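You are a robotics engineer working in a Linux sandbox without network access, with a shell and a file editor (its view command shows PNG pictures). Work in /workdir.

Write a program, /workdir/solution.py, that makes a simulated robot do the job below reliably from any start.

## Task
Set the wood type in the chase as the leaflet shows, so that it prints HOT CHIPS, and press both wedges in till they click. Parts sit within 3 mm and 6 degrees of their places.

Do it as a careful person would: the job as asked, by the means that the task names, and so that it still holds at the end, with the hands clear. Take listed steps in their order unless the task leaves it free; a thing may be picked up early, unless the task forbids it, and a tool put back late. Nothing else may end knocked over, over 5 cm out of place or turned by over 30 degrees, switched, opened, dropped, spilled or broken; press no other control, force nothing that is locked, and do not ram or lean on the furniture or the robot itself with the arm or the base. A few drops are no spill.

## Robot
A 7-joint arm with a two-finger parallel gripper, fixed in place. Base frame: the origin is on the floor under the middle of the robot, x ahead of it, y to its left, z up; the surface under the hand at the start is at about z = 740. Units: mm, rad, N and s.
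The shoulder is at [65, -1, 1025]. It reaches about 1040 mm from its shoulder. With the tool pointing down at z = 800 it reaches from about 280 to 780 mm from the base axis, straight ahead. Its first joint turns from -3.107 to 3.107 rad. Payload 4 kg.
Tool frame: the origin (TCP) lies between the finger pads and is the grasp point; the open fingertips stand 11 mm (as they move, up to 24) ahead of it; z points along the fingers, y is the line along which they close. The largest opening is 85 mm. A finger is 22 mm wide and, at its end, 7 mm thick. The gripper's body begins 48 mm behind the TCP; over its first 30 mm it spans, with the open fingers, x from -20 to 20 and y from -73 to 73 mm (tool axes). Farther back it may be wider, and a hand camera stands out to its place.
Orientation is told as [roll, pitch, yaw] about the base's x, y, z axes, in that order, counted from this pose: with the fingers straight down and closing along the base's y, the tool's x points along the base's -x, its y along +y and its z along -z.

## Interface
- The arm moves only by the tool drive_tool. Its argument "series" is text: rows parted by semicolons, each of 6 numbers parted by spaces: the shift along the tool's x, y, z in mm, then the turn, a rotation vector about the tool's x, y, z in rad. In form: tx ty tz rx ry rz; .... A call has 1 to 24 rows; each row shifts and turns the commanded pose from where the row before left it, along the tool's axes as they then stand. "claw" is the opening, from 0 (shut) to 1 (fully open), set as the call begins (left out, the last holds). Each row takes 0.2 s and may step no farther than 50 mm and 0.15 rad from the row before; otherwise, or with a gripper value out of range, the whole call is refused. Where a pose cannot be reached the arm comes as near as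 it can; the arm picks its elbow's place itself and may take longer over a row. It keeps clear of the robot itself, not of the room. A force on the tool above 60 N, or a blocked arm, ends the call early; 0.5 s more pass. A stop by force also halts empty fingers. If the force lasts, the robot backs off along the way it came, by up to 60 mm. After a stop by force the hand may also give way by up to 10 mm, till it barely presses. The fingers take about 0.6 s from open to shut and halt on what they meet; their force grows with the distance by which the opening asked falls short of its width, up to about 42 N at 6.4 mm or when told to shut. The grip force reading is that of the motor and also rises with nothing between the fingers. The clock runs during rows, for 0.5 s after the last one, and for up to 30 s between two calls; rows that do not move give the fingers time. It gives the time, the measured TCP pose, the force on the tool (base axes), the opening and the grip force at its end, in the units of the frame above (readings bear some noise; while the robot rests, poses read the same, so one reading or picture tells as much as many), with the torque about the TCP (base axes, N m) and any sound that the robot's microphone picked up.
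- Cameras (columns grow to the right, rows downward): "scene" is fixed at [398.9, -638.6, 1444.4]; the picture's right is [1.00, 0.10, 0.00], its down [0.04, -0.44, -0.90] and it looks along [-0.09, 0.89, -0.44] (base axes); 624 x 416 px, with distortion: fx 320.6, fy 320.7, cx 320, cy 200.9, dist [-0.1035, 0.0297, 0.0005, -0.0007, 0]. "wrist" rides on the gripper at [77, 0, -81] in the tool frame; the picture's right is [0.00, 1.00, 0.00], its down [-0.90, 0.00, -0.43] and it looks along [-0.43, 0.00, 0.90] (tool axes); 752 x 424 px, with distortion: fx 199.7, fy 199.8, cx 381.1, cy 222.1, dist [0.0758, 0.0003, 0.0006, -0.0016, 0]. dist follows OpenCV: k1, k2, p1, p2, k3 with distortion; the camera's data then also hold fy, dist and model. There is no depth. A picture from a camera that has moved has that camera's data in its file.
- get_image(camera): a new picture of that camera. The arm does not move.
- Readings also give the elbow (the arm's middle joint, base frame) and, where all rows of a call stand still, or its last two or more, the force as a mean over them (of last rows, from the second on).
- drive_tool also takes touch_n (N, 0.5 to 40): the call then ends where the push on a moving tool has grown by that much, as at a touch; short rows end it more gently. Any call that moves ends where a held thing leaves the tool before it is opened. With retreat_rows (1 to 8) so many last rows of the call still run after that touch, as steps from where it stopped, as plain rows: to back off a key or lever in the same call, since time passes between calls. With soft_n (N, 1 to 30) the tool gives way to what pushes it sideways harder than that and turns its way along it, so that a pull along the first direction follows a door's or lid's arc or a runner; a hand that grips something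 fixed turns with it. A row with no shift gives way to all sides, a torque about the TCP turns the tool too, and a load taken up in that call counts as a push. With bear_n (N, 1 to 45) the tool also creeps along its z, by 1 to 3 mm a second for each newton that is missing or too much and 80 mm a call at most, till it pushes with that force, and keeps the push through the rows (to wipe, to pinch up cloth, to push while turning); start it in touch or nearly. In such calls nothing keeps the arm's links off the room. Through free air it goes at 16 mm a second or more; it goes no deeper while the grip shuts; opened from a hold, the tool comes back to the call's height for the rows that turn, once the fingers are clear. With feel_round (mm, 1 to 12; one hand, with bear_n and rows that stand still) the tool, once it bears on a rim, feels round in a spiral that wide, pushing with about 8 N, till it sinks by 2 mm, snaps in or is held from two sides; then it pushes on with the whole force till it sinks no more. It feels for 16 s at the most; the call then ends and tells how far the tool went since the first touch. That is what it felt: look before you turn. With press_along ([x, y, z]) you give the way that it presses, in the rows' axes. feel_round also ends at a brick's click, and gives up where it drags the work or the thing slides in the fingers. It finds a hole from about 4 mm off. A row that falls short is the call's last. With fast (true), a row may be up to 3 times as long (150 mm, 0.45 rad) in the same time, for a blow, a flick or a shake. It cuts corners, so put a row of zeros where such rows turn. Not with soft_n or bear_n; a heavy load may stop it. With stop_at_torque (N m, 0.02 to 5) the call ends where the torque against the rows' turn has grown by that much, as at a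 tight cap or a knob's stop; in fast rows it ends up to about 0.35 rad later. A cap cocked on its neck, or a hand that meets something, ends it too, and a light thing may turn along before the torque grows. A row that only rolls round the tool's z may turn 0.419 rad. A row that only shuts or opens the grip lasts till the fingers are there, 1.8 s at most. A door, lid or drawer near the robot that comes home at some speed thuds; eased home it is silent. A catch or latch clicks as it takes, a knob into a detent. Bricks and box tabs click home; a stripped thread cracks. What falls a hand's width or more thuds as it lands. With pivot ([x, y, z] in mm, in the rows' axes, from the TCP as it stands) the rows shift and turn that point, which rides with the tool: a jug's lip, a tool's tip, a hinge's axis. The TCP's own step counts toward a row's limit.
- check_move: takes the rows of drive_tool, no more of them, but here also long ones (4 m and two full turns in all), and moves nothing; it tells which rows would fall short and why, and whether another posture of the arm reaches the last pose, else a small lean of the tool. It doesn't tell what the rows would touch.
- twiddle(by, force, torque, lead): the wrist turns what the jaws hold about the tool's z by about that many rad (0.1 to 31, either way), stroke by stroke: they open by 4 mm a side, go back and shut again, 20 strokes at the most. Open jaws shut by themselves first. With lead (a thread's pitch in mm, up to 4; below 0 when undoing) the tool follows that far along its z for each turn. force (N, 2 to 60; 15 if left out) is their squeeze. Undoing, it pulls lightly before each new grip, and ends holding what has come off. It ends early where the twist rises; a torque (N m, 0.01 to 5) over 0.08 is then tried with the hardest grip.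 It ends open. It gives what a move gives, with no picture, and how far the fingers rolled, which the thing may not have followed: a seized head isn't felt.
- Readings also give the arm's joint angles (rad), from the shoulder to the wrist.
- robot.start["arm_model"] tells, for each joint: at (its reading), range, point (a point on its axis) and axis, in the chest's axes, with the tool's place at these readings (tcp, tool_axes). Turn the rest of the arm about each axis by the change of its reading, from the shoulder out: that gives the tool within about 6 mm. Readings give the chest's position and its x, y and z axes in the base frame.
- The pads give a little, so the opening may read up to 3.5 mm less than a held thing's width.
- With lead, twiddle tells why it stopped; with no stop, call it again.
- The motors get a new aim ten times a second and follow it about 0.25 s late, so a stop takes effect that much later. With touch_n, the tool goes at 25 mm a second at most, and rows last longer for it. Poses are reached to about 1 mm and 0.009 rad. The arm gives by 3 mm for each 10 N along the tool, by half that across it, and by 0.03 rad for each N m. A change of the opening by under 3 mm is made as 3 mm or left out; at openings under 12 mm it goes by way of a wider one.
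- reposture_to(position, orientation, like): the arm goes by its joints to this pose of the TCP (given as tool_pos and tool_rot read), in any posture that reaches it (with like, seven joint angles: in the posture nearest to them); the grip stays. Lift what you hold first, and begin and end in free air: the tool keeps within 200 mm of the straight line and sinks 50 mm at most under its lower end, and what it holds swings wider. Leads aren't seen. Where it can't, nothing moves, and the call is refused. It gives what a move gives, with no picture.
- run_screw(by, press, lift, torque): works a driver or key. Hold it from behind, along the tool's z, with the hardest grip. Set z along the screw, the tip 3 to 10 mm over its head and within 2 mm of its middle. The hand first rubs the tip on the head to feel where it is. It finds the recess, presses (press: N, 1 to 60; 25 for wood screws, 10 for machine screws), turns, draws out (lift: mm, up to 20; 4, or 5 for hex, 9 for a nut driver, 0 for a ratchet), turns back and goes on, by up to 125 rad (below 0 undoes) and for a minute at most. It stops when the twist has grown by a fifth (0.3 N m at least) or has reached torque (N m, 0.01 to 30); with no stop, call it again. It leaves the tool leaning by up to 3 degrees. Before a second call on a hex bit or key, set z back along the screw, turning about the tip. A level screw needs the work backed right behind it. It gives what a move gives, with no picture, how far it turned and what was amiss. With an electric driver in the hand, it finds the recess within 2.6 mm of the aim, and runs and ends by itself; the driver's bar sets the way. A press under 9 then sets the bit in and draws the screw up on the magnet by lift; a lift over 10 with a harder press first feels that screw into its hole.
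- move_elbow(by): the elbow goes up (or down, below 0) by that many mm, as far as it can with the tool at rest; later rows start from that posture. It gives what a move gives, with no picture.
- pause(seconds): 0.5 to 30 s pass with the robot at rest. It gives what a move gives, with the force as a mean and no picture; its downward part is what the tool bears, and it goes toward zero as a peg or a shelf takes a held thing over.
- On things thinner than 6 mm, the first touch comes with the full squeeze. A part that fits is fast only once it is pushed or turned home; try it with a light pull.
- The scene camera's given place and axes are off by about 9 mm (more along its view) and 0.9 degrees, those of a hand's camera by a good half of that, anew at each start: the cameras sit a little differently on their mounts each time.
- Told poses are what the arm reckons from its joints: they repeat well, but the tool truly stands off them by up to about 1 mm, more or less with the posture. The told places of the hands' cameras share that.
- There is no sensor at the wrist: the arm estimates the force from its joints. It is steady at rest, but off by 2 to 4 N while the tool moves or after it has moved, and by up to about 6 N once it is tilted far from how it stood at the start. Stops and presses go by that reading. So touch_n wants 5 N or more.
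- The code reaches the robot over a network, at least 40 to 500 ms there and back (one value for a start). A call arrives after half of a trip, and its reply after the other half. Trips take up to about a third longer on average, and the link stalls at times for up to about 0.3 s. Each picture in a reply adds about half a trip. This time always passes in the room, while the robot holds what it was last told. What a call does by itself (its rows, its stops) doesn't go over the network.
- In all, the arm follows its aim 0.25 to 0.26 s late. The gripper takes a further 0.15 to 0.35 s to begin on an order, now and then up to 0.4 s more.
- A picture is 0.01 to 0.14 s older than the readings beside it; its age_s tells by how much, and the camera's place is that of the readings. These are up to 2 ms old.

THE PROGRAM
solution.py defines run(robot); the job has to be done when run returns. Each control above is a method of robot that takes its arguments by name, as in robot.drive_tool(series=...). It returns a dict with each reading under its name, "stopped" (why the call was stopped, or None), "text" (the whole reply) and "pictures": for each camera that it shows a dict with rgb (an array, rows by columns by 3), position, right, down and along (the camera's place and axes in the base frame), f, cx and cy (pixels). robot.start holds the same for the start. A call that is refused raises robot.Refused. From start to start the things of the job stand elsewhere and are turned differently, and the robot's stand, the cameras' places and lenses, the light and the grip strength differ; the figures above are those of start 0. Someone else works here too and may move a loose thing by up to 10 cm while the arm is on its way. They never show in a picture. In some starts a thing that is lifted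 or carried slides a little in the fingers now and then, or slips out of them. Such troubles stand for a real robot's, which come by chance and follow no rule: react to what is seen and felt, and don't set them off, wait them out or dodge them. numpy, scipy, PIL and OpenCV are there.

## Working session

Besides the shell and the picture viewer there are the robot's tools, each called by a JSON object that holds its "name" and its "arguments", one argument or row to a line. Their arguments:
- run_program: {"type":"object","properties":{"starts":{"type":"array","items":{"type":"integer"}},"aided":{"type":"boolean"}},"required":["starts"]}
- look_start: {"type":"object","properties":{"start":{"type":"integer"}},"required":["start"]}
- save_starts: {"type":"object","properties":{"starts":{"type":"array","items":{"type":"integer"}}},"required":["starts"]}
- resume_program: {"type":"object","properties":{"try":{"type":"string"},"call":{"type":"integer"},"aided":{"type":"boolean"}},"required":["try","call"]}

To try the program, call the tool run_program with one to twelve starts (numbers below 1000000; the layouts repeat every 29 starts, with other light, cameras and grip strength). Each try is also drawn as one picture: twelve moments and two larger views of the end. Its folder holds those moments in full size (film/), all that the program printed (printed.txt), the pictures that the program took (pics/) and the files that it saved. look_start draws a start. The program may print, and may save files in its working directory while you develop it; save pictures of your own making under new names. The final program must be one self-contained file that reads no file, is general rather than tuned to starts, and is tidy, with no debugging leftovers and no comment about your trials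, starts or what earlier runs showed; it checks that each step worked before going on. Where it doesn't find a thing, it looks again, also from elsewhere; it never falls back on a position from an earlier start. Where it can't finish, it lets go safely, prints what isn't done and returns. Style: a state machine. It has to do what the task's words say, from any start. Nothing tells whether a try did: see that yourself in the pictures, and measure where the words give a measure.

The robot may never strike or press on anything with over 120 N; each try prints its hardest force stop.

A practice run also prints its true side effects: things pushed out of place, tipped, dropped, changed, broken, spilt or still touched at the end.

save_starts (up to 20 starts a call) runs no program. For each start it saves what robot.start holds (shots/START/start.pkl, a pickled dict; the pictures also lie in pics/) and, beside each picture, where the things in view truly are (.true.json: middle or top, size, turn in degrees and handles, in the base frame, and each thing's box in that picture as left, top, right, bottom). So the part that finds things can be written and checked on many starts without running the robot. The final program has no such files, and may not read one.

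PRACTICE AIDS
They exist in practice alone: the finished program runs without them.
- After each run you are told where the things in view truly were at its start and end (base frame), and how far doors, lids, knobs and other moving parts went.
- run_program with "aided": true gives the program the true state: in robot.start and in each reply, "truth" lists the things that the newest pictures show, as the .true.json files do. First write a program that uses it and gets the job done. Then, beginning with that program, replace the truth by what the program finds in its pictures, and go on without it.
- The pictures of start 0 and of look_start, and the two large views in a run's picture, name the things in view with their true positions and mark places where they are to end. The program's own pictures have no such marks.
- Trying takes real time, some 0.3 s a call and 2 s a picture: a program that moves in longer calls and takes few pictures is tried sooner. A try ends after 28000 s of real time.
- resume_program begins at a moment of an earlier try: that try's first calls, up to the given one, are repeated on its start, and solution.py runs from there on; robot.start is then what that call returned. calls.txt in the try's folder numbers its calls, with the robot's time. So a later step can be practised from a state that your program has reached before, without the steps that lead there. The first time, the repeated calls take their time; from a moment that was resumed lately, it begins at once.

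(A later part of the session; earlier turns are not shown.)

```bash
cd /workdir; sed -n 700,1040p solution.py
```

```text
    for smear, reach in ((1.5, 25), (1.5, 12), (0.8, 8), (0.8, 5), (0, 4), (0, 4)):
        probes = [(moved(kind, pose, way / 2), moved(kind, pose, -way / 2)) for way in freedoms]
        miss, slopes = map(np.hstack, zip(*(patch.compare(kind, pose, probes, smear, reach, margin, top_only)
                                            for patch in patches)))
        step = np.linalg.solve(slopes @ slopes.T + 1e-3 * np.eye(len(freedoms)), slopes @ miss)
        pose = moved(kind, pose, np.clip(1.4 * step, -2, 2) @ freedoms)
    return pose, (miss ** 2).mean()


def disc(radius):
    return cv2.getStructuringElement(cv2.MORPH_ELLIPSE, (2 * max(round(radius), 1) + 1,) * 2)


def on_level(eye, point, height):
    """Where the ray from eye through point meets a height."""
    return eye + (point - eye) * (height - eye[2]) / (point[2] - eye[2])


def blobs(view, table, around, radius):
    """The wooden or orange spots within radius of a place: their middles, sizes and stuff."""
    grid = plane_grid(Frame([*around[:2], table + 14]), radius + 40, radius + 40, 1.0)
    stuff = view.sample(view.stuff * view.clear[..., None], grid)
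    mask = cv2.morphologyEx((stuff.sum(2) > 0.5).astype(np.uint8), cv2.MORPH_CLOSE, disc(3))
    count, labels, stats, _ = cv2.connectedComponentsWithStats(mask)
    found = []
    for index in range(1, count):
        left, top, width, height, area = stats[index]
        middle = grid[top + height // 2, left + width // 2]
        if 200 < area < 12000 and np.linalg.norm(middle[:2] - around[:2]) < radius:
            found.append((middle, np.hypot(width, height) / 2, stuff[labels == index].sum(0)))
    return found


def guesses(view, table, middle, size, choices):
    """For each kind and way to rest, the pose in which it best matches the blob."""
    pitch = 1.25
    patch = Patch(view, middle, size + 50, pitch)
    found = []
    for kind, rest in choices:
        model = Patch(view, middle, np.linalg.norm([kind.width, kind.depth, kind.height]) / 2 + 5, pitch)
        offsets = (np.arange(2 * (patch.radius - model.radius) + 1) - (patch.radius - model.radius)) * pitch
        within = np.hypot(*np.meshgrid(offsets, offsets)) < max(size - 10, 8)
        seen, best = patch.observed(kind.stuff), (-np.inf, None)
        for yaw in np.radians(np.arange(0, 180 if kind.symmetric and rest == "upright" else 360, 10)):
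            pose = resting(kind, rest, np.array([*middle[:2], table]), yaw)
            labels = model.paint(kind, pose, 1)
            drawn = model.expected(kind, labels)
            window = cv2.dilate((labels > 0).astype(np.uint8), disc(2)).astype(np.float32)
            gain = cv2.matchTemplate(seen, 2 * drawn - window[..., None], cv2.TM_CCORR)
            score = np.where(within, gain / max(drawn.sum(), 1), -np.inf)
            row, column = np.unravel_index(score.argmax(), score.shape)
            if score[row, column] > best[0]:
                shifted = on_level(patch.eye, patch.frame.out([offsets[column], offsets[row], 0]), middle[2])
                best = (score[row, column], pose.shifted(shifted - middle))
        found.append(Part(kind, best[1], best[0]))
    return sorted(found, key=lambda part: -part.score)


def close_patch(view, part):
    kind = part.kind
    pitch = max(0.5, 0.6 * np.linalg.norm(part.middle - view.camera.pos) / view.focal[0])
    return Patch(view, part.middle, np.linalg.norm([kind.width, kind.depth, kind.height]) / 2 + 8, pitch)


def best_lookalike(patches, kind, pose, freedoms):
    """Fits a pose, and those that differ only in the way round of a letter or in a wedge's thin end. Gives the best."""
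    turns = [np.zeros(3)]
    if not kind.symmetric:
        turns.append(PI * pose.rot[:, 2])
    if kind.is_wedge:
        turns.append(PI * pose.rot[:, 1])
    if kind is SHORT_WEDGE and abs(pose.rot[2, 0]) > 0.7:
        turns += [PI / 2 * pose.rot[:, 0], -PI / 2 * pose.rot[:, 0]]
    fits = [refine(patches, kind, moved(kind, pose, np.r_[0, 0, 0, 20 * angles]), freedoms) for angles in turns]
    return min(fits, key=lambda fit: fit[1])[0]


def fit_part(view, part):
    """Fits a part that rests on the table."""
    kind, patch = part.kind, close_patch(view, part)
    pose = best_lookalike([patch], kind, part.pose, ON_LEVEL)
    return Part(kind, pose, patch.agreement(kind, pose))


def recognise(view, table, around, radius, kinds):
    """The parts of these kinds that the view shows on the table, in their usual rests, within radius of a place."""
    parts = []
    for middle, size, (wood, red, orange, glare) in blobs(view, table, around, radius):
        choices = [(kind, rest) for kind in kinds for rest in kind.usual_rests
                   if (orange + glare > 250 if kind.is_wedge else wood + glare > 100)
                   and (kind.ink != "red" or red > 20)]
        ranked = guesses(view, table, middle, size, choices)
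        parts += [fit_part(view, part) for rank, part in enumerate(ranked)
                  if part.score > 0.25 and (rank < 2 or size > 45 or part.score > ranked[0].score - 0.1)]
    return parts


def overlap(one, other):
    return any(a.contains(b.pose.out(b.kind.core)).any() for a, b in ((one, other), (other, one)))


def sort_out(sightings):
    """The best sightings that go together: one of each kind, and no two in one place."""
    parts = {}
    for part in sorted(sightings, key=lambda part: -part.weight):
        if part.kind not in parts and not any(overlap(part, other) for other in parts.values()):
            parts[part.kind] = part
    return parts


class PoseSearch:
    """Looks in several views for a part that may lie in any pose, also on the chase or on known parts."""

    PITCH = 1.5
    # Weighs a mix-up of wood and red ink less than a gap, so that a rough guess at the turn still scores.
    LIKENESS = np.array([[1, 0, 0], [0.7, 0.7, 0], [0.3, 0.3, 1]], np.float32)

    def __init__(self, views, kind, known, centre, span, table):
        self.kind, self.centre = kind, centre
        radius = np.linalg.norm(kind.box[0] - kind.middle) + 3
        steps = np.arange(-span, span + 1, max(1.5, span / 20))
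        self.places = centre + np.stack(np.meshgrid(steps, steps, steps), -1).reshape(-1, len(steps), 3)
        self.places = self.places[(abs(self.places[..., 2] - table - 38) < 33).any(1)]
        self.possible = abs(self.places[..., 2] - table - 38) < 33
        for part in known:
            self.possible &= ~part.contains(self.places, margin=3)
        self.layers = []
        for view in views:
            patch, model = (Patch(view, centre, half, self.PITCH) for half in (radius + 1.5 * span, radius))
            without = np.zeros_like(patch.colour)
            for part in sorted(known, key=lambda part: -np.linalg.norm(part.middle - patch.eye)):
                labels = patch.paint(part.kind, part.pose, 1)
                without[labels > 0] = patch.expected(part.kind, labels)[labels > 0]
            errors = [(((patch.observed(stuff) - stuff) @ self.LIKENESS) ** 2).sum(2) * patch.seen
                      for stuff in (without, *patch.expected(kind, np.array([1, Patch.GLYPH])))]
            local = patch.frame.into(self.places)
            pixels = local[..., :2] * patch.distance / (patch.distance + local[..., 2:]) / self.PITCH
            self.layers.append((model, np.dstack([errors[0] - errors[1], errors[0] - errors[2]]),
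                                (pixels + patch.radius - model.radius).astype(np.float32)))

    def place(self, rot):
        """The part so turned, at the place where it explains the most. Its score is that area."""
        pose = Frame(self.centre - rot @ self.kind.middle, rot)
        total = np.zeros(self.possible.shape)
        for model, gains, pixels in self.layers:
            labels = model.paint(self.kind, pose, 1)
            drawn = np.dstack([(labels > 0) & (labels < Patch.GLYPH), labels >= Patch.GLYPH]).astype(np.float32)
            total += cv2.remap(cv2.matchTemplate(gains, drawn, cv2.TM_CCORR), pixels, None, cv2.INTER_LINEAR)
        best = np.unravel_index(np.where(self.possible, total, -np.inf).argmax(), total.shape)
        area = total[best] * self.PITCH ** 2 / len(self.layers)
        return Part(self.kind, pose.shifted(self.places[best] - self.centre), area)

    def climb(self, part):
        """Turns a guess in ever smaller steps while that explains more."""
        for angle in (0.2, 0.2, 0.1, 0.1, 0.05):
            for axis in np.vstack([np.eye(3), -np.eye(3)]):
                part = max(part, self.place(Rotation.from_rotvec(angle * axis).as_matrix() @ part.pose.rot),
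                           key=lambda part: part.score)
        return part


def find_anywhere(views, kind, known, around, table):
    """The part of a kind that lies anyhow near a place. Its score is its mean agreement with the views."""
    centre = np.array([*around[:2], table + 25])
    for span, count in ((115, 4), (14, 20)):
        search = PoseSearch(views, kind, known, centre, span, table)
        turns = [turn("z", yaw) @ turn("x", roll) @ first
                 for first in (np.eye(3), turn("z", PI / 2), turn("y", PI / 2))
                 for roll in np.arange(count) * 2 * PI / count
                 for yaw in np.arange(max(count, 12)) * 2 * PI / max(count, 12)]
        ranked = sorted(map(search.place, turns), key=lambda part: -part.score)
        centre = ranked[0].middle
    best = max((search.climb(part) for part in ranked[:8]), key=lambda part: part.score)
    patches = [close_patch(view, best) for view in views]
    pose = best_lookalike(patches, kind, best.pose, ANY_WAY)
    return Part(kind, pose, np.mean([patch.agreement(kind, pose, margin=-1) for patch in patches]))


def box_points(xs, ys, zs, spacing):
    """Points on the faces of a box."""
    axes = [np.linspace(low, high, int((high - low) / spacing) + 2) for low, high in (xs, ys, zs)]
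    grid = np.stack(np.meshgrid(*axes, indexing="ij"), -1)
    skin = np.ones(grid.shape[:3], bool)
    skin[1:-1, 1:-1, 1:-1] = False
    return grid[skin]


CAMERA_ON_HAND, LINE_OF_SIGHT = np.array([77.0, 0, -81]), np.array([-0.358, 0, 0.934])
HAND_BODY = np.vstack([box_points(*box, 14) for box in (
    ((-20, 20), (-62, 62), (-95, -45)), ((-38, 38), (-38, 38), (-340, -95)), ((-55, -35), (-20, 20), (-122, -82)),
    ((62, 102), (-20, 20), (-118, -76)), ((35, 82), (-46, 46), (-168, -132)))])


@cache
def finger_points(opening, closed):
    """Points around the room that the fingers sweep from the opening to closed (tool frame)."""
    inner, tip = opening / 2, tip_reach(closed)
    finger = np.vstack([box_points((-11, 11), (closed / 2, inner + 7), (tip - 38, tip), 3.5),
                        box_points((-8, 8), (inner, inner + 14), (tip - 38, tip - 12), 6),
                        box_points((-19, 19), (inner, inner + 31), (-60, tip - 42), 10)])
    return np.vstack([finger, finger * [1, -1, 1]])


class Obstacle:
    """A box between two corners of a frame, of which the hand keeps clear by a margin."""

    def __init__(self, frame, low, high, margin=0.0):
        self.frame = frame * Frame(np.add(low, high) / 2)
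        self.half, self.margin = np.subtract(high, low) / 2, margin

    def gaps(self, points):
        beyond = np.abs(self.frame.into(points)) - self.half
        return np.linalg.norm(np.maximum(beyond, 0), axis=1) + np.minimum(beyond.max(1), 0) - self.margin


def chase_obstacles(chase):
    (outer_x, outer_y), inner = OUTER_HALF, INNER_HALF_LENGTH
    walls = [((-outer_x, low), (outer_x, high))
             for low, high in ((-outer_y, WIDE[0]), (WIDE[1], NARROW[0]), (NARROW[1], outer_y))]
    walls += [((-outer_x, -outer_y), (-inner, outer_y)), ((inner, -outer_y), (outer_x, outer_y))]
    return [Obstacle(chase, [-PLATE_HALF[0], -PLATE_HALF[1], -20], [*PLATE_HALF, FLOOR], 0.5),
            *(Obstacle(chase, [*low, 0], [*high, RIM]) for low, high in walls)]


def line_of(kind):
    return next(entry for entry in LINES if kind in entry[1])


def place_of(kind):
    """The channel of a part, and its pose in the chase's frame."""
    channel, line = line_of(kind)
    widths = [member.width for member in line]
    gap = (2 * INNER_HALF_LENGTH - sum(widths)) / len(line)
    index = line.index(kind)
    x = -INNER_HALF_LENGTH + sum(widths[:index]) + gap * (index + 1) + kind.width / 2
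    return channel, Frame([x, np.mean(channel), FLOOR])


class Grasp:
    """A tool pose at which the fingers close on a part along a line, and what the part is taken for.

    The fingertips go down its sides by a depth, opened by a slack. The hand leans about the line by a pitch.
    If it also leans along the line by a roll, or is turned off it by a swivel, the pads turn the part as they close."""

    HOVER = 42.0
    CHASE_DEPTH, WEDGE_DEPTH = TYPE_HEIGHT - (RIM - FLOOR) - 1.3, 11.5

    def __init__(self, part, purpose, across, pitch, depth, slack=9.0, roll=0.0, swivel=0.0):
        self.part, self.purpose, self.pitch = part, purpose, pitch
        self.yaw = np.arctan2(across[1], across[0]) - PI / 2 + swivel
        axes = turn("z", self.yaw) @ turn("x", np.arcsin(across[2]) + roll)
        ahead, line, up = axes.T
        self.width = np.ptp(part.corners @ across)
        self.opening = min(np.ptp(part.corners @ line) + slack, FULL_OPENING)
        self.gripped = moved(part.kind, part.pose, np.r_[0, 0, 0, 20 * (roll * ahead + swivel * UP)])
        self.merit = 0.9 * depth + 0.4 * slack - 8 * abs(roll) - 5 * abs(swivel)
        to_top = ((part.kind.box.max(0) - part.kind.middle) / (np.abs(up @ part.pose.rot) + 1e-6)).min()
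        to_bottom = ((part.middle - part.corners) @ up).max() - 3 - 11 * abs(np.sin(pitch))
        to_back = ((part.middle - part.corners) @ ahead).max() - 11 if purpose == "tip" else np.inf
        tips = part.middle - up * min(depth - to_top, to_bottom) - ahead * min(5 * np.sin(pitch), to_back)
        self.tool = Frame(tips, axes @ turn("y", pitch) @ TOOL_DOWN) * Frame(-UP * tip_reach(self.width))
        self.held = self.tool.inverse() * self.gripped
        self.above = self.tool.shifted(UP * self.HOVER)
        self.was_blocked = False


class Planner:
    """Chooses grasps, places on the table and views that leave the hand room."""

    ENOUGH, AMPLE = 1.5, 8.0

    def __init__(self, arm, chase, leaflet, loose, placed, failed):
        self.arm, self.chase, self.table, self.loose, self.failed = arm, chase, chase.pos[2], loose, failed
        self.fixed = chase_obstacles(chase)
        self.fixed.append(Obstacle(leaflet * SHEET, [-SHEET_HALF_WIDTH, 0, -150], [SHEET_HALF_WIDTH, SHEET_LENGTH, 0],
                                   margin=6))
        self.movable = {part.kind: Obstacle(part.pose, part.kind.box.min(0), part.kind.box.max(0))
                        for part in [*loose.values(), *placed.values()]}

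    def gaps(self, points, kind):
        others = [obstacle for other, obstacle in self.movable.items() if other is not kind]
        return np.min([obstacle.gaps(points) for obstacle in self.fixed + others], 0)

    def room(self, tool, grasp):
        """How far the opened hand keeps from other things, and its body from the table."""
        fingers, body = tool.out(finger_points(round(grasp.opening), round(grasp.width))), tool.out(HAND_BODY)
        if fingers[:, 2].min() < self.table + 1:
            return -np.inf
        gap = self.gaps(np.vstack([fingers, body]), grasp.part.kind).min()
        return min(gap, body[:, 2].min() - self.table - 6, self.AMPLE)

    def onward_grasps(self, part):
        """The grasps that take a part from the table into the chase, or tip it a quarter turn towards upright."""
        if not part.lies_flat(self.table):
            return []
        _, across, top = (part.levelled() @ part.pose.rot).T
        if part.rest == "upright":
            depth = Grasp.WEDGE_DEPTH if part.kind.is_wedge else Grasp.CHASE_DEPTH
            return [Grasp(part, "insert", sign * across, 0.0, depth) for sign in (1, -1)]
        lines = [across, -across] if part.rest == "head" else [np.cross(UP, top)]
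        return [Grasp(part, "tip", line, pitch, 18) for line in lines for pitch in (0.95, 0.85)]

    def shifting_grasps(self, part, cramped):
        """The grasps that take a part to a better place. For a cramped place there are more of them."""
        depths = (18,) if part.lies_flat(self.table) and not cramped else (18, 13, 9, 6)
        ways = [(9, 0, 0)]
        if cramped:
            ways += [(5, 0, 0), *((7, sign * roll, sign * swivel) for sign in (1, -1)
                                  for roll, swivel in ((0.2, 0), (0.35, 0), (0, 0.25), (0, 0.45), (0, 0.6)))]
        return [Grasp(part, "shift", across, pitch, depth, *way)
                for across in np.vstack([part.pose.rot.T, -part.pose.rot.T]) if abs(across[2]) < 0.6
                for pitch in (0, 0.15, -0.15, 0.3, -0.3, 0.45, 0.6, 0.75, 0.9, 1.05)
                for depth in depths for way in ways]

    def best(self, grasps, least):
        """The grasp in reach that is rated best, among those with the least room that is asked."""
        rated = []
        for grasp in grasps:
            if self.arm.reaches(grasp.tool) and self.arm.reaches(grasp.above):
                room = min(self.room(grasp.tool, grasp), self.room(grasp.above, grasp))
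                room -= 4 * sum(np.linalg.norm(tool.pos - grasp.tool.pos) < 3 and tool.angle_to(grasp.tool) < 0.5
                                for tool in self.failed)
                turning = abs(wrap(grasp.yaw - tool_angles(self.arm.aim)[2]))
                leaning = np.arccos(-grasp.tool.rot[2, 2].clip(-1, 1)) * (grasp.purpose == "shift")
                if room >= least:
                    rated.append((room + grasp.merit - 4 * leaning - 0.4 * turning, grasp))
        return max(rated, key=lambda entry: entry[0])[1] if rated else None

    def grasp_for(self, kind):
        """The next grasp that brings a part on: of the part itself, or of a neighbour that is in the way."""
        part = self.loose[kind]
        near = [other for other in self.loose.values() if 0 < np.linalg.norm(other.middle - part.middle) < 130]
        for cramped, least in ((False, self.ENOUGH), (True, self.ENOUGH), (True, -1), (True, -5)):
            shifting = self.shifting_grasps(part, cramped)
            grasp = self.best(self.onward_grasps(part), least) or self.best(shifting, least)
            for other in near:
                obstacle = self.movable.pop(other.kind)
                if not grasp and self.best(shifting, least + 1):
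                    grasp = self.best(self.shifting_grasps(other, cramped), least)
                self.movable[other.kind] = obstacle
            if grasp:
```

```bash
cd /workdir; sed -n 1040,1346p solution.py
```

```text
            if grasp:
                return grasp
        return None

    def free_place(self, grasp):
        """The tool pose that sets the held part on the table where it can be taken for its next step."""
        kind = grasp.part.kind
        axis = grasp.held.rot[:, np.abs(grasp.held.rot[1]).argmin()]
        pitches = (np.arctan2(axis[0], -axis[2]) + 0.75) % (PI / 2) - 0.75 + np.array([0, PI / 2])
        pitch = pitches[np.abs(pitches - grasp.pitch + PI / 2 * (grasp.purpose == "tip")).argmin()]
        spots = np.array([[x, y, 0] for x in range(-300, 301, 30) for y in range(-165, 36, 25)], float)
        free = self.gaps(self.chase.out(spots + 10 * UP), kind)
        liking = np.minimum(free, 75) - 0.08 * np.linalg.norm(spots - [0, -125, 0], axis=1)
        best = (-np.inf, None)
        for spot in self.chase.out(spots[np.argsort(-liking)[:120]]):
            if any(np.linalg.norm((tool.pos - spot)[:2]) < 50 for tool in self.failed):
                continue
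            for swing in (0.5, -0.5, 0.75, -0.75, 0.25, -0.25, 1.0, 0.625, -0.625, 0.375, -0.375):
                tool = tool_frame([0, 0, 0], self.arm.bearing(spot) + swing * PI, pitch)
                part = Part(kind, tool * grasp.held, 1.0)
                shift = spot - part.middle * [1, 1, 0] - UP * part.corners[:, 2].min()
                tool, part = tool.shifted(shift), Part(kind, part.pose.shifted(shift), 1.0)
                if not (self.arm.reaches(tool) and self.arm.reaches(tool.shifted(UP * 70))):
                    continue
                room = min(self.room(tool, grasp), self.gaps(part.corners, kind).min() - 12)
                if room > best[0]:
                    onward = [self.room(step.tool, step) for step in self.onward_grasps(part)
                              if self.arm.reaches(step.tool, 0.08) and self.arm.reaches(step.above, 0.08)]
                    best = max(best, (min(room, max(onward + [0.0])), tool), key=lambda entry: entry[0])
                if best[0] >= self.AMPLE - 1:
                    return best[1]
        if best[0] < 0:
            raise Trouble(f"there is no room to set the {kind.name} down")
        return best[1]

    def stands_round(self, place):
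        """Up to three tool poses from which the camera has a clear view of a place, each from another side."""
        hand, distance, stands = np.vstack([HAND_BODY, finger_points(FULL_OPENING, FULL_OPENING)]), 210, []
        inward = self.arm.bearing(place) + PI
        for yaw in inward + np.arange(16) * PI / 8:
            for pitch in (-0.15, 0.15, 0.5, 0.8):
                tool = tool_frame([0, 0, 0], yaw, pitch)
                ray = tool.rot @ LINE_OF_SIGHT
                tool = tool.shifted(place - distance * ray - tool.out(CAMERA_ON_HAND))
                if (self.arm.reaches(tool, 0.05) and self.gaps(tool.out(hand), None).min() > 12
                        and self.gaps(place - np.outer(np.linspace(60, distance, 8), ray), None).min() > 0):
                    stands.append((tool, ray, pitch))
        chosen = []
        for side in (2.0, 0.0, -2.0):
            wanted = 0.5 * heading(inward + side) - 0.87 * UP
            if stands:
                tool, taken, _ = min(stands, key=lambda stand: np.linalg.norm(stand[1] - wanted) + 0.2 * stand[2])
                chosen.append(tool)
                stands = [stand for stand in stands if np.linalg.norm(stand[1] - taken) > 0.3]
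        return chosen


class State(Enum):
    STRAIGHTEN = auto()
    FIND_CHASE = auto()
    CALIBRATE = auto()
    SURVEY = auto()
    CHOOSE = auto()
    LOCATE = auto()
    SEARCH = auto()
    PICK = auto()
    SET_DOWN = auto()
    INSERT = auto()
    CHECK = auto()
    ADJUST = auto()
    PRESS = auto()
    REVIEW = auto()
    RECOVER = auto()
    GIVE_UP = auto()
    LEAVE = auto()
    DONE = auto()


class Typesetter:
    """The state machine. Each state is a method of its name, which gives the next state."""

    CARRY_HEIGHT, LOOKOUT_HEIGHT = 50.0, 380.0
    MOST_VISITS = {State.STRAIGHTEN: 4, State.SURVEY: 3, State.PRESS: 3, State.ADJUST: 5, State.RECOVER: 10}

    def __init__(self, robot):
        self.robot = robot
        self.arm = Arm(robot)
        self.mount_error, self.white = np.zeros(6), np.ones(3)
        self.chase = self.leaflet = None
        self.drift = 0.0       # how far across the channels are felt from where they are seen
        self.sightings = []    # what the pictures showed of loose parts
        self.loose = {}        # the best of these, by kind
        self.placed = {}       # the parts in the chase, by kind
        self.done = set()      # the kinds that were seen in their places
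        self.clicked = set()   # the wedges that were heard to click
        self.failed = []       # tool poses at which the hand met something
        self.suspects = []     # places with something that may be a tumbled part
        self.kind = None       # the kind that the current step of the leaflet sets
        self.plan = None       # the grasp to make next
        self.grasp = None      # the grasp by which a part is held
        self.sought = None     # a kind to search for, and a place to begin
        self.found = None      # the part that the latest search found
        self.reviewed = True   # whether the chase was looked over since it last changed
        self.upset = False     # whether something has gone wrong since then
        self.visits = Counter()

    def run(self):
        state = State.STRAIGHTEN
        while state is not State.DONE:
            self.visits[state, self.kind] += 1
            if self.visits[state, self.kind] > self.MOST_VISITS.get(state, 25):
                state = State.GIVE_UP
            try:
                state = getattr(self, state.name.lower())()
            except (Trouble, self.robot.Refused, ValueError, cv2.error) as trouble:
                print(f"{state.name}: {trouble}")
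                state = {State.GIVE_UP: State.LEAVE, State.LEAVE: State.DONE}.get(state, State.RECOVER)
        left = [kind.name for kind in KINDS if not self.is_finished(kind)]
        print("Not done: " + ", ".join(left) if left else "The type is set and both wedges have clicked.")

    # Seeing

    @property
    def table(self):
        return self.chase.pos[2]

    def is_finished(self, kind):
        return kind in self.done and (kind in self.clicked or not kind.is_wedge)

    def look(self):
        self.arm.rest(0.5)
        picture = self.robot.get_image(camera="wrist")["pictures"]["wrist"]
        return View(picture, self.arm.pose, self.arm.opening, self.mount_error, self.white)

    def match_chase(self, views):
        self.chase, self.mount_error, shares = fit_chase(views, self.chase, self.mount_error)
        if np.median(shares) < 0.5:
            raise Trouble("the chase's edges don't match")

    def remember(self, sightings):
        self.sightings, self.loose = sightings, sort_out(sightings)

    def forget(self, part):
        """Drops the sightings of a part's kind, and those at its place."""
        self.remember([other for other in self.sightings if other.kind is not part.kind and not overlap(part, other)])

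    def observe(self, view, around, radius):
        """The loose parts that a view shows around a place. The nearer and less hidden, the more weight they get."""
        view.hide(self.leaflet * SHEET, SHEET_CORNERS)
        aside = [*self.placed.values(), *(part for part in self.loose.values() if not part.is_usual(self.table))]
        for part in aside:
            view.hide(part.pose, part.kind.box)
        kinds = [kind for kind in KINDS if all(part.kind is not kind for part in aside)]
        found = [part for part in recognise(view, self.table, around, radius, kinds)
                 if part.score > 0.5 and (np.abs(self.chase.into(part.middle)[:2]) > PLATE_HALF).any()]
        for part in found:
            part.weight = (part.score * (1 + view.shows(part.pose.out(part.kind.core))) / 2
                           - np.linalg.norm(part.middle - view.camera.pos) / 1000)
        return found

    def look_round(self, place):
        views = []
        for stand in self.planner().stands_round(np.array([*place[:2], self.table + 20])):
            self.go_to(stand, claw=1.0)
            views.append(self.look())
            views[-1].hide(self.leaflet * SHEET, SHEET_CORNERS)
        return views

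    def look_at_held(self):
        """Takes the held part's place in the hand anew from a picture, as it may have slid."""
        view, kind = self.look(), self.grasp.part.kind
        self.check_hold()
        expected = Part(kind, view.tool * self.grasp.held, 1.0)
        across = view.tool.rot[:, 1]
        freedoms = np.array([[*np.cross(across, UP), 0, 0, 0], [0, 0, 0, *across]])
        seen = Part(kind, refine([close_patch(view, expected)], kind, expected.pose, freedoms)[0], 1.0)
        if np.linalg.norm(seen.middle - expected.middle) > 6 or seen.pose.angle_to(expected.pose) * kind.width > 5:
            raise Trouble(f"the {kind.name} has slid in the fingers")
        self.grasp.held = view.tool.inverse() * expected.pose.shifted(seen.middle - expected.middle)

    def off_place(self, part):
        """How far a part is from its place, or None if it doesn't stand in its channel the right way round."""
        along, across, height = self.chase.into(part.pose.pos) - place_of(part.kind)[1].pos
        turned = (part.pose.yaw - self.chase.yaw + 1) % (PI if part.kind.symmetric else 2 * PI) - 1
        if part.pose.rot[2, 2] < 0.995 or abs(height) > 3 or abs(across) > 2.2 or abs(turned) > 0.09:
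            return None
        return abs(along)

    def look_in_chase(self, view, kind):
        """Fits a set part to a view. Gives how far it is from its place, or None if it isn't seen in its channel."""
        last = self.placed[kind].pose
        patch = close_patch(view, self.placed[kind])
        starts = [Frame.flat([*last.pos[:2], self.table + FLOOR], last.yaw + way)
                  for way in ((0,) if kind.symmetric else (0, PI))]
        poses = [refine([patch], kind, start, ON_LEVEL, margin=1.0, top_only=True)[0] for start in starts]
        part = max((Part(kind, pose, patch.agreement(kind, pose, -1.0, top_only=True)) for pose in poses),
                   key=lambda part: part.score)
        off = self.off_place(part) if part.score > 0.45 else None
        if off is not None:
            self.placed[kind] = part
        return off

    # Moving

    def at_chase(self, x, y, z, yaw=0.0, pitch=0.0):
        return tool_frame(self.chase.out([x, y, z]), self.chase.yaw + yaw, pitch)

    def lookout(self, bearing):
        """A tool pose high over the table, from which the camera sees far to both sides."""
        place = self.arm.shoulder * [1, 1, 0] + 470 * heading(bearing) + (TABLE_GUESS + self.LOOKOUT_HEIGHT) * UP
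        return tool_frame(place, bearing + PI)

    def over_place(self, kind, height):
        """The tool pose over a part's place, heading along the channel the way that is nearer."""
        x, y, _ = place_of(kind)[1].pos
        return self.at_chase(x, y, height, PI * np.round(wrap(tool_angles(self.arm.aim)[2] - self.chase.yaw) / PI))

    def planner(self):
        return Planner(self.arm, self.chase, self.leaflet, self.loose, self.placed, self.failed)

    def raised(self, tool):
        """The pose over a tool pose at which the hand, and what it holds, pass over the parts."""
        points = np.vstack([box_points((-11, 11), (-45, 45), (0, 24), 100), HAND_BODY])
        if self.grasp:
            points = np.vstack([points, self.grasp.held.out(self.grasp.part.kind.box)])
        tops = [part.corners[:, 2].max() + 8 for part in self.loose.values()]
        return tool.shifted(UP * max(max(tops + [self.table + self.CARRY_HEIGHT]) - tool.out(points)[:, 2].min(), 0))

    def go_to(self, goal, **options):
        """Goes up, across and down to a pose, turning only well in front of the leaflet."""
        arm = self.arm
        start, end = self.raised(arm.aim), self.raised(goal)
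        if np.linalg.norm(goal.pos - arm.aim.pos) < 15 and goal.angle_to(arm.aim) < 0.2:
            return arm.travel(goal, **options)
        if start.pos[2] > arm.aim.pos[2] + 3:
            arm.travel(start, step=25)
        route = [end]
        if start.angle_to(end) > 0.2 or np.linalg.norm(start.pos - end.pos) > 60:
            gates = [pose.shifted(self.leaflet.rot[:, 1] * min(-85 - self.leaflet.into(pose.pos)[1], 0))
                     for pose in (start, end)]
            if max(pose.rot[2, 2] for pose in gates) > -0.97 and start.angle_to(end) > 0.2:
                height = max(start.pos[2], end.pos[2], self.table + 105)
                gates = [gate.shifted(UP * (height - gate.pos[2])) for gate in gates]
                middle = self.chase.into((gates[0].pos + gates[1].pos) / 2)
                hub = self.chase.out([np.clip(middle[0], -150, 150), np.clip(middle[1], -100, -40), middle[2]])
                gates[1:1] = [tool_frame(hub, tool_angles(gate)[2]) for gate in gates]
            route = gates + route
        arm.travel(*route, **options)
        if end.pos[2] > goal.pos[2] + 0.1:
            arm.travel(goal, step=20)

    def feel_height(self):
        """Touches the wide channel's floor with the shut fingertips: pictures tell its height only roughly."""
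        arm = self.arm
        floor = self.at_chase(0, np.mean(WIDE), FLOOR + SHUT_TIP_REACH, PI)
        arm.travel(floor.shifted(UP * 70), claw=0.0)
        arm.travel(floor.shifted(UP * 20), step=10)
        touched = not arm.move(floor.shifted(-UP * 15), step=1.5, touch_n=8)
        rise = arm.pose.pos[2] - floor.pos[2]
        arm.travel(floor.shifted(UP * 70), step=15)
        if not touched:
            raise Trouble("the chase's floor can't be felt")
        self.chase = self.chase.shifted(UP * rise)

    def check_hold(self):
        if abs(self.arm.opening - self.grasp.width) > (3 if self.grasp.part.is_usual(self.table) else 7):
            raise Trouble(f"the {self.grasp.part.kind.name} is not in the grip as it should be")

    def has_lost_hold(self):
        """Gives the fingers time to shut on nothing."""
        self.arm.rest(1.0)
        return self.arm.opening < 8

    def held_height(self):
        """How far the held part's foot is above the channel's floor."""
        return self.chase.into((self.arm.pose * self.grasp.held).pos)[2] - FLOOR

    def release(self, opening):
        self.arm.set_opening(opening)
        self.grasp = None
        self.arm.travel(self.arm.aim.shifted(UP * Grasp.HOVER), step=15)

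    def in_channel(self, x, y, z, tilt=0.0):
        """The tool pose that puts the held part's near bottom edge at a place, y counted from the near wall."""
        kind = self.grasp.part.kind
        edge = Frame([x, place_of(kind)[0][0] + self.drift + y, z], turn("x", tilt))
        return self.chase * edge * Frame([0, kind.depth / 2, 0]) * self.grasp.held.inverse()

    def face_up_the_chase(self):
        """A part that looks the same both ways is taken to stand the way that saves turning."""
        grasp = self.grasp
        if grasp.part.kind.symmetric and abs(wrap(tool_angles(self.in_channel(0, 0, 0))[2] - grasp.yaw)) > PI / 2:
            grasp.held = grasp.held * Frame.flat([0, 0, 0], PI)

    def leave_in_chase(self):
        kind = self.grasp.part.kind
        self.check_hold()
        self.placed[kind] = Part(kind, self.arm.pose * self.grasp.held, 1.0)
        self.drift = np.clip(self.chase.into(self.placed[kind].pose.pos)[1] - place_of(kind)[1].pos[1], -2, 2)
        self.reviewed = False
        self.release(self.grasp.width + 5)

    # The states

    def straighten(self):
        """Lifts the hand over everything on the table and takes the arm out of any twisted posture."""
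        arm = self.arm
```

```bash
cd /workdir; ls runs | tail -14; d=$(ls -d runs/024*5018*); ls $d; cut -c1-220 $d/printed.txt | head -70
```

```text
023_start4024
023_start4025
024_start5018
024_start5019
024_start5023
024_start5024
024_start5028
024_start5029
024_start5032
024_start5034
024_start5038
024_start5042
024_start5043
024_start5044
calls.txt
film
film.png
log.txt
looks.jsonl
pics
printed.txt
solution.py
texts.txt
INSERT: the picture block does not go down into the channel
The type is set and both wedges have clicked.
```

```bash
cd /workdir; d=runs/024_start5018; cut -c1-240 $d/log.txt | grep -n -i -m40 "picture" | head -40; grep -n "" $d/calls.txt | sed -n 55,110p | cut -c1-200
```

```text
59:   picture block upright [-150.  -83.] 0.89 0.59
67:LOCATE picture block
70: plan picture block upright insert pitch 0.0 score 0.9 [-150.2  -82.9   11.4] room 8.0
72:PICK picture block
76:INSERT picture block
85:TROUBLE the picture block does not go down into the channel
86:RECOVER picture block
89:SET_DOWN picture block
97:SEARCH picture block
105: found picture block upright [3,-141,12] tilt 0 yaw 11 sc 0.90  ->CHOOSE
107:CHOOSE picture block
108:REVIEW picture block
110:CHOOSE picture block
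111:LOCATE picture block
114: plan picture block upright insert pitch 0.0 score 0.91 [   2.8 -140.6   11.4] room 8.0
116:PICK picture block
120:INSERT picture block
132:CHECK picture block
135:PICK picture block
139:ADJUST picture block
143:CHECK picture block
146:CHOOSE picture block
55:55 79.0 s get_image
56:56 80.6 s drive_tool
57:57 81.8 s pause
58:58 82.0 s get_image
59:59 83.7 s drive_tool
60:60 84.9 s pause
61:61 85.1 s get_image
62:62 86.8 s drive_tool
63:63 88.0 s pause
64:64 88.2 s get_image
65:65 90.0 s drive_tool
66:66 91.1 s pause
67:67 91.3 s get_image
68:68 125.6 s drive_tool
69:69 126.8 s pause
70:70 127.0 s get_image
71:71 134.1 s drive_tool
72:72 135.9 s drive_tool
73:73 137.2 s drive_tool
74:74 138.7 s drive_tool
75:75 143.1 s drive_tool
76:76 144.0 s drive_tool
77:77 145.2 s pause
78:78 145.4 s get_image
79:79 147.6 s drive_tool
80:80 149.1 s drive_tool
81:81 150.3 s drive_tool
82:82 152.0 s pause
83:83 153.2 s drive_tool
84:84 155.4 s drive_tool
85:85 156.2 s drive_tool
86:86 158.3 s drive_tool
87:87 159.8 s drive_tool
88:88 161.5 s pause
89:89 162.7 s drive_tool
90:90 164.0 s drive_tool
91:91 170.1 s drive_tool
92:92 171.8 s drive_tool
93:93 173.0 s pause
94:94 173.1 s get_image
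95:95 177.4 s drive_tool
96:96 178.5 s pause
97:97 178.7 s get_image
98:98 182.9 s drive_tool
99:99 184.1 s pause
100:100 184.3 s get_image
101:101 202.0 s drive_tool
102:102 203.2 s pause
103:103 203.3 s get_image
104:104 208.9 s drive_tool
105:105 210.9 s drive_tool
106:106 212.2 s drive_tool
107:107 213.5 s drive_tool
108:108 215.5 s drive_tool
109:109 216.4 s drive_tool
110:110 217.6 s pause
```

```bash
cd /workdir; ls dev/src; python3 - <<'E'
import re,ast
src=open('solution.py').read()
L=src.split('\n')
for i,l in enumerate(L):
    if re.match(r'(def|class|@)',l) and i>2 and not L[i-1].startswith('@'):
        j=i-1
        while L[j].startswith('#'): j-=1
        if not (L[j]=='' and L[j-1]==''): print('blank lines',i+1,l)
tree=ast.parse(src)
names={}
for n in ast.walk(tree):
    if isinstance(n,(ast.FunctionDef,ast.ClassDef)): names[n.name]=n.lineno
for n in tree.body:
    if isinstance(n,ast.Assign):
        for t in ast.walk(n):
            if isinstance(t,ast.Name) and isinstance(t.ctx,ast.Store): names[t.id]=n.lineno
    if isinstance(n,(ast.Import,ast.ImportFrom)):
        for a in n.names: names[a.asname or a.name]=n.lineno
for k,v in names.items():
    if len(re.findall(r'\b'+re.escape(k)+r'\b',src))<2: print('unused?',k,v)
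attrs=set(re.findall(r'self\.(\w+)',src))
for a in attrs:
    if len(re.findall(r'\.'+a+r'\b',src))<2 and a not in names: print('attr once',a)
E
```

```text
10_base.py
20_arm.py
30_view.py
40_chase.py
45_leaflet.py
50_shapes.py
60_recog.py
70_plan.py
90_main.py
blank lines 544 def ramp(value, zero, one):
unused? __mul__ 64
unused? straighten 1344
unused? find_chase 1354
unused? calibrate 1363
unused? survey 1381
unused? choose 1406
unused? locate 1424
unused? pick 1487
unused? set_down 1508
unused? check 1566
unused? press 1593
unused? review 1612
unused? recover 1624
unused? give_up 1638
attr once LIKENESS
attr once MOST_VISITS
attr once CARRY_HEIGHT
attr once UPPER_ARM
```

```bash
cd /workdir; d=runs/024_start5018; sed -n 1,12p $d/log.txt | cut -c1-240; sed -n 40,58p $d/log.txt | cut -c1-240;  sed -n 66,146p $d/log.txt | cut -c1-240; tail -3 dev/src/50_shapes.py; head -3 dev/src/60_recog.py
```

```text
STRAIGHTEN None
  1 t2 rows6 cl1 at[362.0,283.0,1120.2] miss[-0.1,-0.5,101.7] rpy[0.0,0.0,0.1] F[0.3,1.7,-3.0] w85.1 j[1.6,2.4]   
  2 t9 rows1  at[402.0,321.2,1119.9] miss[39.9,37.7,-0.1] rpy[0.0,-0.1,-136.1] F[-0.5,0.3,1.3] w85.1 j[1.6,0.0]   
FIND_CHASE None
  3 t10 rows1  at[402.7,322.2,1119.9] miss[0.7,1.0,0.0] rpy[0.1,-0.1,-136.1] F[0.2,-0.4,0.9] w85.1 j[1.6,0.0]   
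  4 t11 rows1 se0.5 at[402.6,322.1,1119.8] miss[-0.1,-0.1,-0.1] rpy[0.1,-0.1,-136.1] F[0.1,-0.5,0.9] w85.1 j[1.6,0.0]   
CALIBRATE None
  6 t17 rows16 cl1 at[-0.5,-29.9,300.0] miss[-98.2,60.8,-79.9] rpy[-0.1,-0.1,28.6] F[-1.9,0.8,-0.4] w85.1 j[1.5,1.8]   
  7 t18 rows3  at[0.1,-19.9,200.2] miss[0.4,10.1,-99.8] rpy[0.0,-0.2,28.5] F[0.3,1.0,-0.4] w85.1 j[1.2,1.7]   
  8 t20 rows1 se0.5 at[-0.2,-19.9,200.7] miss[-0.3,0.0,0.6] rpy[0.1,-0.2,28.5] F[0.2,0.8,-0.5] w85.1 j[1.2,1.7]   
  10 t23 rows3  at[-0.5,0.7,100.7] miss[2.3,9.4,-99.4] rpy[0.2,-0.2,51.6] F[0.5,0.5,-0.8] w85.1 j[1.0,2.0]   
  11 t24 rows1 se0.5 at[-0.5,0.4,100.6] miss[-0.4,0.2,0.4] rpy[0.2,-0.1,51.5] F[0.6,0.3,-0.3] w85.1 j[1.0,2.0]   
  47 t72 rows5 cl1 at[-89.4,-80.9,188.7] miss[180.6,-0.4,-1.1] rpy[-0.2,0.2,-90.0] F[-0.1,-0.1,-0.1] w85.1 j[1.1,-0.2]   
  48 t73 rows1 se0.5 at[-89.5,-80.6,189.0] miss[0.3,-0.4,-0.6] rpy[0.0,0.2,-89.9] F[0.6,0.7,-0.6] w85.1 j[1.1,-0.2]   
  50 t75 rows5 cl1 at[90.1,-80.1,189.8] miss[179.9,0.1,0.2] rpy[-0.3,-0.2,-90.0] F[-1.9,-0.4,-0.9] w85.1 j[1.1,0.1]   
  51 t76 rows1 se0.5 at[90.5,-80.3,189.6] miss[0.5,-0.2,-0.4] rpy[-0.1,-0.2,-90.0] F[-1.2,-0.6,-1.4] w85.1 j[1.1,0.1]   
  53 t78 rows5 cl1 at[270.8,-80.4,189.6] miss[180.8,-0.4,-0.4] rpy[-0.2,-0.2,-90.0] F[0.9,-0.1,-2.7] w85.1 j[1.1,0.5]   
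  54 t79 rows1 se0.5 at[270.5,-80.0,189.9] miss[0.3,0.1,-0.0] rpy[0.2,-0.2,-90.0] F[0.5,-0.2,-2.0] w85.1 j[1.1,0.5]   
  56 t81 rows4 cl1 at[269.7,19.6,189.6] miss[-0.4,99.6,-0.3] rpy[0.3,28.4,-90.0] F[-1.1,-1.6,-1.6] w85.1 j[0.5,0.8]   
  57 t82 rows1 se0.5 at[270.0,19.4,189.8] miss[0.1,-0.5,-0.1] rpy[0.3,28.6,-90.0] F[-1.7,-1.7,-1.6] w85.1 j[0.5,0.8]   
  59 t84 rows5 cl1 at[90.6,19.1,189.5] miss[-179.4,-0.8,-0.4] rpy[0.3,28.7,-90.0] F[1.1,-1.0,-1.4] w85.1 j[0.4,0.3]   
  60 t85 rows1 se0.5 at[90.4,20.1,189.3] miss[0.3,0.3,-0.6] rpy[0.2,28.7,-90.0] F[0.4,-0.0,-0.8] w85.1 j[0.4,0.3]   
  62 t87 rows5 cl1 at[-89.6,19.7,189.4] miss[-179.7,-0.2,-0.5] rpy[0.3,28.7,-90.0] F[-2.2,-1.1,-1.4] w85.1 j[0.5,-0.2]   
  63 t88 rows1 se0.5 at[-89.5,19.5,189.4] miss[0.4,-0.5,-0.5] rpy[0.2,28.7,-90.0] F[-2.1,-1.7,-2.0] w85.1 j[0.5,-0.2]   
  65 t90 rows5 cl1 at[-268.9,20.2,188.9] miss[-178.9,0.2,-1.0] rpy[0.5,28.7,-90.0] F[0.1,0.2,-0.2] w85.1 j[0.7,-0.5]   
  66 t91 rows1 se0.5 at[-269.6,19.6,189.0] miss[0.2,-0.4,-0.8] rpy[0.2,28.7,-90.0] F[-0.3,-0.1,0.8] w85.1 j[0.7,-0.5]   
 leaflet [-50. 158.   0.] -48.4 0.87 suspects [[267.0, 218.0], [142.0, 217.0], [-305.0, 145.0]]
   long wedge other side [180.  35.] 0.98 0.7
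   short wedge side [-266. -142.] 0.98 0.68
   large S upright [231. -64.] 0.94 0.67
   large H upright [-230.  -22.] 0.87 0.6
CHOOSE None
LOCATE picture block
  68 t126 rows15 cl0.6 at[-148.7,-82.8,78.7] miss[121.1,-102.8,-111.1] rpy[-0.1,0.0,-57.8] F[-1.0,0.8,-0.3] w51.3 j[0.9,0.3]   
  69 t127 rows1 se0.5 at[-148.7,-82.7,79.2] miss[1.0,-0.1,-0.1] rpy[-0.1,0.1,-57.8] F[-1.2,0.8,-0.4] w51.3 j[0.9,0.3]   
 plan picture block upright insert pitch 0.0 score 0.9 [-150.2  -82.9   11.4] room 8.0
 cpu 5.5
PICK picture block
  71 t134 rows2 cl0.46 at[-149.7,-83.1,66.4] miss[0.0,-0.5,-12.9] rpy[-0.1,0.1,-57.8] F[-0.6,-0.1,-1.4] w39.1 j[0.9,0.3]   
  72 t136 rows6 to10 at[-149.6,-83.1,37.0] miss[0.5,-0.2,-30.2] rpy[-0.1,0.1,-57.8] F[0.9,0.1,0.0] w39.1 j[0.8,0.3]   
  73 t137 rows1 cl0 at[-149.7,-83.1,37.3] miss[0.5,-0.2,-0.1] rpy[-0.1,0.1,-57.8] F[0.8,-0.1,0.4] w30.0 j[0.8,0.3]   
INSERT picture block
  74 t139 rows3  at[-150.0,-83.3,86.4] miss[0.1,-0.4,49.0] rpy[-0.1,0.0,-57.8] F[-1.6,-1.2,-0.6] w30.0 j[0.9,0.3]   
  75 t143 rows19  at[-42.7,25.0,88.7] miss[107.4,107.9,1.5] rpy[-11.6,0.1,-179.7] F[-0.1,-0.8,-1.4] w30.0 j[0.9,-1.2]   
  76 t144 rows1  at[-42.2,24.1,75.4] miss[0.8,-0.5,-14.0] rpy[-11.6,0.1,179.8] F[-0.4,-0.1,-2.0] w30.0 j[0.8,-1.2]   
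  77 t145 rows1 se0.5 at[-42.4,24.3,75.7] miss[0.4,-0.2,0.2] rpy[-11.6,0.1,179.8] F[-0.4,0.1,-2.1] w30.0 j[0.8,-1.2]   
 slide 1.9 0.6
  79 t148 rows5 to10 at[-44.9,24.2,55.8] miss[-2.1,-0.3,-19.7] rpy[-11.6,0.1,179.8] F[-0.4,-1.0,0.6] w30.0 j[0.8,-1.2]   
  80 t149 rows4  at[-44.4,29.6,53.5] miss[0.5,5.1,-2.8] rpy[-0.5,0.2,179.9] F[-0.1,3.0,0.5] w28.5 j[1.1,-1.3]   
  81 t150 rows3 to15 at[-44.7,30.1,51.9] miss[0.2,0.8,-2.2] rpy[-0.2,0.3,179.9] F[1.5,0.1,8.6] w28.5 j[1.1,-1.3]   
TROUBLE the picture block does not go down into the channel
RECOVER picture block
  82 t152 rows1 se1 at[-44.8,30.2,51.9] miss[0.1,0.1,4.8] rpy[-0.2,0.2,-179.9] F[1.5,0.1,8.5] w28.5 j[1.1,-1.3]   
  83 t153 rows3  at[-45.3,30.1,87.1] miss[-0.4,0.0,40.0] rpy[-0.1,0.2,-179.9] F[-1.3,0.6,-1.3] w28.5 j[1.2,-1.4]   
SET_DOWN picture block
  84 t155 rows7  at[-2.4,-140.7,86.7] miss[42.6,-170.7,-0.6] rpy[0.1,0.0,-168.4] F[0.4,0.5,-0.5] w28.5 j[0.8,-1.0]   
  85 t156 rows1  at[-1.7,-140.1,76.6] miss[0.6,0.4,-10.6] rpy[0.0,0.0,-168.4] F[0.8,-0.1,-0.7] w28.5 j[0.8,-0.9]   
  86 t158 rows7 to8 at[-2.0,-140.5,43.9] miss[0.2,-0.1,-33.3] rpy[0.1,0.0,-168.4] F[-0.0,-0.4,2.3] w28.5 j[0.7,-0.9]   
  87 t160 rows9 to6 at[-1.9,-140.7,44.0] miss[0.4,-0.3,0.7] rpy[0.1,0.0,-168.4] F[0.2,-0.5,0.6] w28.5 j[0.7,-0.9]  stopped in row 4: the force on the tool changed by as much as was asked; the commanded pose now lies on the row's line,as far
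  88 t162 rows1 se1 at[-2.0,-140.5,44.0] miss[-0.1,0.2,0.0] rpy[0.1,0.0,-168.4] F[0.1,-0.4,0.3] w28.5 j[0.7,-0.9]   
  89 t163 rows1 cl0.46 at[-2.0,-140.5,43.9] miss[-0.1,0.2,-0.1] rpy[0.1,0.0,-168.4] F[0.2,-0.1,-0.3] w39.1 j[0.7,-0.9]   
  90 t164 rows3  at[-2.6,-140.7,86.0] miss[-0.6,0.1,42.0] rpy[0.0,0.0,-168.4] F[0.1,-0.1,0.2] w39.1 j[0.8,-1.0]   
SEARCH picture block
  91 t170 rows24 cl1 at[-10.7,-147.5,127.1] miss[-8.1,-6.9,41.1] rpy[0.0,-7.4,4.4] F[-1.1,-0.2,-0.1] w85.1 j[0.8,1.3]   
  92 t172 rows5 cl1 at[-12.8,-149.1,134.8] miss[-1.6,-1.6,7.8] rpy[0.1,-9.1,34.5] F[-2.5,-0.8,-1.6] w85.1 j[0.8,1.6]   
  93 t173 rows1 se0.5 at[-12.8,-149.1,134.5] miss[-0.0,-0.2,0.0] rpy[0.1,-9.0,34.5] F[-2.3,-0.8,-1.7] w85.1 j[0.8,1.6]   
  95 t177 rows17 cl1 at[-3.7,-124.8,133.3] miss[9.1,24.0,-1.2] rpy[0.2,-8.8,-78.3] F[-1.4,1.4,-2.3] w85.1 j[1.1,0.2]   
  96 t178 rows1 se0.5 at[-3.7,-124.9,133.5] miss[-0.4,-0.0,-0.3] rpy[0.1,-8.8,-78.2] F[-1.3,1.5,-2.3] w85.1 j[1.1,0.2]   
  98 t183 rows17 cl1 at[14.7,-142.1,134.2] miss[18.0,-17.2,0.4] rpy[0.2,-8.9,169.3] F[-0.6,-0.6,-1.8] w85.1 j[0.9,-1.2]   
  99 t184 rows1 se0.5 at[14.8,-142.1,133.9] miss[-0.2,0.6,-0.2] rpy[0.2,-8.9,169.3] F[-0.6,-0.6,-1.9] w85.1 j[0.9,-1.2]   
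 found picture block upright [3,-141,12] tilt 0 yaw 11 sc 0.90  ->CHOOSE
 cpu 15.9
CHOOSE picture block
REVIEW picture block
 review [] []
CHOOSE picture block
LOCATE picture block
  101 t202 rows6 cl0.6 at[2.3,-140.3,79.3] miss[-12.7,2.4,-54.8] rpy[0.0,-0.3,-168.5] F[-0.1,-1.6,-1.8] w51.3 j[0.8,-1.0]   
  102 t203 rows1 se0.5 at[2.4,-140.4,79.5] miss[-0.5,0.3,0.1] rpy[-0.1,-0.3,-168.5] F[-0.1,-1.6,-1.7] w51.3 j[0.8,-1.0]   
 plan picture block upright insert pitch 0.0 score 0.91 [   2.8 -140.6   11.4] room 8.0
 cpu 4.3
PICK picture block
  104 t209 rows2 cl0.46 at[2.9,-141.2,67.5] miss[0.0,-0.5,-11.9] rpy[0.1,0.2,-168.1] F[-0.8,-0.6,-2.4] w39.1 j[0.8,-0.9]   
  105 t211 rows7 to10 at[3.5,-141.2,37.4] miss[0.7,-0.5,-30.0] rpy[0.2,0.1,-168.4] F[0.4,0.8,-1.6] w39.1 j[0.7,-0.9]   
  106 t212 rows1 cl0 at[3.2,-141.1,37.8] miss[0.5,-0.5,0.4] rpy[0.1,0.1,-168.2] F[0.4,0.7,-1.1] w30.0 j[0.7,-0.9]   
INSERT picture block
  107 t214 rows3  at[2.8,-140.8,88.4] miss[0.1,-0.2,51.0] rpy[0.1,0.1,-168.2] F[-2.3,1.1,-1.6] w30.0 j[0.8,-1.0]   
  108 t216 rows7  at[-42.4,23.7,90.4] miss[-45.2,164.3,2.4] rpy[-11.4,0.0,-179.8] F[-1.3,1.0,-0.9] w30.0 j[0.9,-1.2]   
  109 t216 rows1  at[-42.5,23.5,75.8] miss[-0.3,-0.1,-14.3] rpy[-11.3,0.1,-179.7] F[-0.7,-1.6,-0.7] w30.0 j[0.8,-1.2]   
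  110 t218 rows1 se0.5 at[-42.6,23.4,75.6] miss[-0.3,-0.1,-0.4] rpy[-11.3,0.1,-179.7] F[-0.8,-1.5,-0.7] w30.0 j[0.8,-1.2]   
 slide -0.2 0.8
  112 t220 rows5 to10 at[-41.8,23.2,55.7] miss[0.5,-0.3,-20.3] rpy[-11.3,0.1,-179.8] F[-0.5,0.9,-2.6] w30.0 j[0.8,-1.2]   
  113 t221 rows4  at[-41.5,29.9,55.2] miss[0.5,6.4,-1.6] rpy[-0.2,0.0,-179.9] F[-1.1,4.2,-0.5] w30.0 j[1.1,-1.3]   
  114 t223 rows3 to15 at[-41.1,29.7,47.7] miss[0.9,1.3,-6.9] rpy[0.0,0.1,-179.9] F[-1.0,4.5,0.1] w30.0 j[1.1,-1.3]   
  115 t224 rows3 to10 at[-45.7,29.9,46.6] miss[-3.7,0.8,-1.0] rpy[-0.1,0.2,-179.9] F[-0.5,4.0,-1.2] w30.0 j[1.1,-1.3]   
  116 t225 rows1 cl0.41 at[-46.6,28.7,46.6] miss[0.4,-0.4,-0.4] rpy[0.0,0.2,-179.9] F[0.1,-0.4,-1.4] w35.0 j[1.1,-1.3]   
  117 t226 rows3  at[-47.5,29.2,88.5] miss[-0.6,0.1,41.5] rpy[-0.1,0.2,-179.8] F[0.4,0.8,-0.8] w35.0 j[1.2,-1.4]   
CHECK picture block
  118 t228 rows1 se0.5 at[-46.7,29.1,87.8] miss[0.4,-0.1,-1.1] rpy[0.0,0.2,-179.9] F[0.3,0.8,-0.7] w35.0 j[1.2,-1.4]   
 set [ 1.4 -0.7  0. ] -0.0 0.91 drift -0.1
PICK picture block
  120 t230 rows3 cl0.42 at[-46.1,29.2,75.1] miss[0.9,0.0,-13.8] rpy[0.0,0.2,-179.9] F[-0.7,2.0,-1.0] w35.0 j[1.2,-1.4]   
  121 t232 rows6 to10 at[-45.5,29.3,44.7] miss[0.7,-0.1,-30.6] rpy[0.0,0.2,-179.9] F[-0.1,1.7,1.7] w35.0 j[1.1,-1.3]   
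  122 t233 rows1 cl0 at[-45.6,29.9,45.2] miss[0.6,0.5,-0.2] rpy[-0.1,-0.3,-179.9] F[-0.6,1.6,1.2] w30.0 j[1.1,-1.3]   
ADJUST picture block
  123 t235 rows5 to12 at[-47.0,30.0,45.3] miss[-0.9,0.6,-0.1] rpy[0.0,-0.3,-179.9] F[0.8,-0.1,1.6] w30.0 j[1.1,-1.3]   
  124 t236 rows1 cl0.41 at[-46.8,29.8,45.9] miss[0.2,-0.1,-0.3] rpy[0.0,-0.3,-179.9] F[0.8,-0.8,1.7] w35.0 j[1.1,-1.3]   
  125 t238 rows3  at[-46.9,29.7,88.2] miss[0.1,-0.3,42.0] rpy[0.0,-0.3,-179.9] F[-2.0,0.7,-0.9] w35.0 j[1.2,-1.4]   
CHECK picture block
  126 t239 rows1 se0.5 at[-46.6,29.8,87.9] miss[0.4,-0.1,-0.3] rpy[0.0,-0.3,-179.9] F[-2.0,0.7,-1.0] w35.0 j[1.2,-1.4]   
 set [ 0.5 -0.4  0. ] -0.1 0.9 drift -0.1
CHOOSE picture block
        level = Part(self.kind, Frame(self.pose.pos, self.levelled() @ self.pose.rot), self.score)
        shift = (self.middle - level.middle) * [1, 1, 0] + UP * (height - level.corners[:, 2].min())
        return Part(self.kind, level.pose.shifted(shift), self.score)

def ramp(value, zero, one):
    return np.clip((value - zero) / (one - zero), 0, 1)
```

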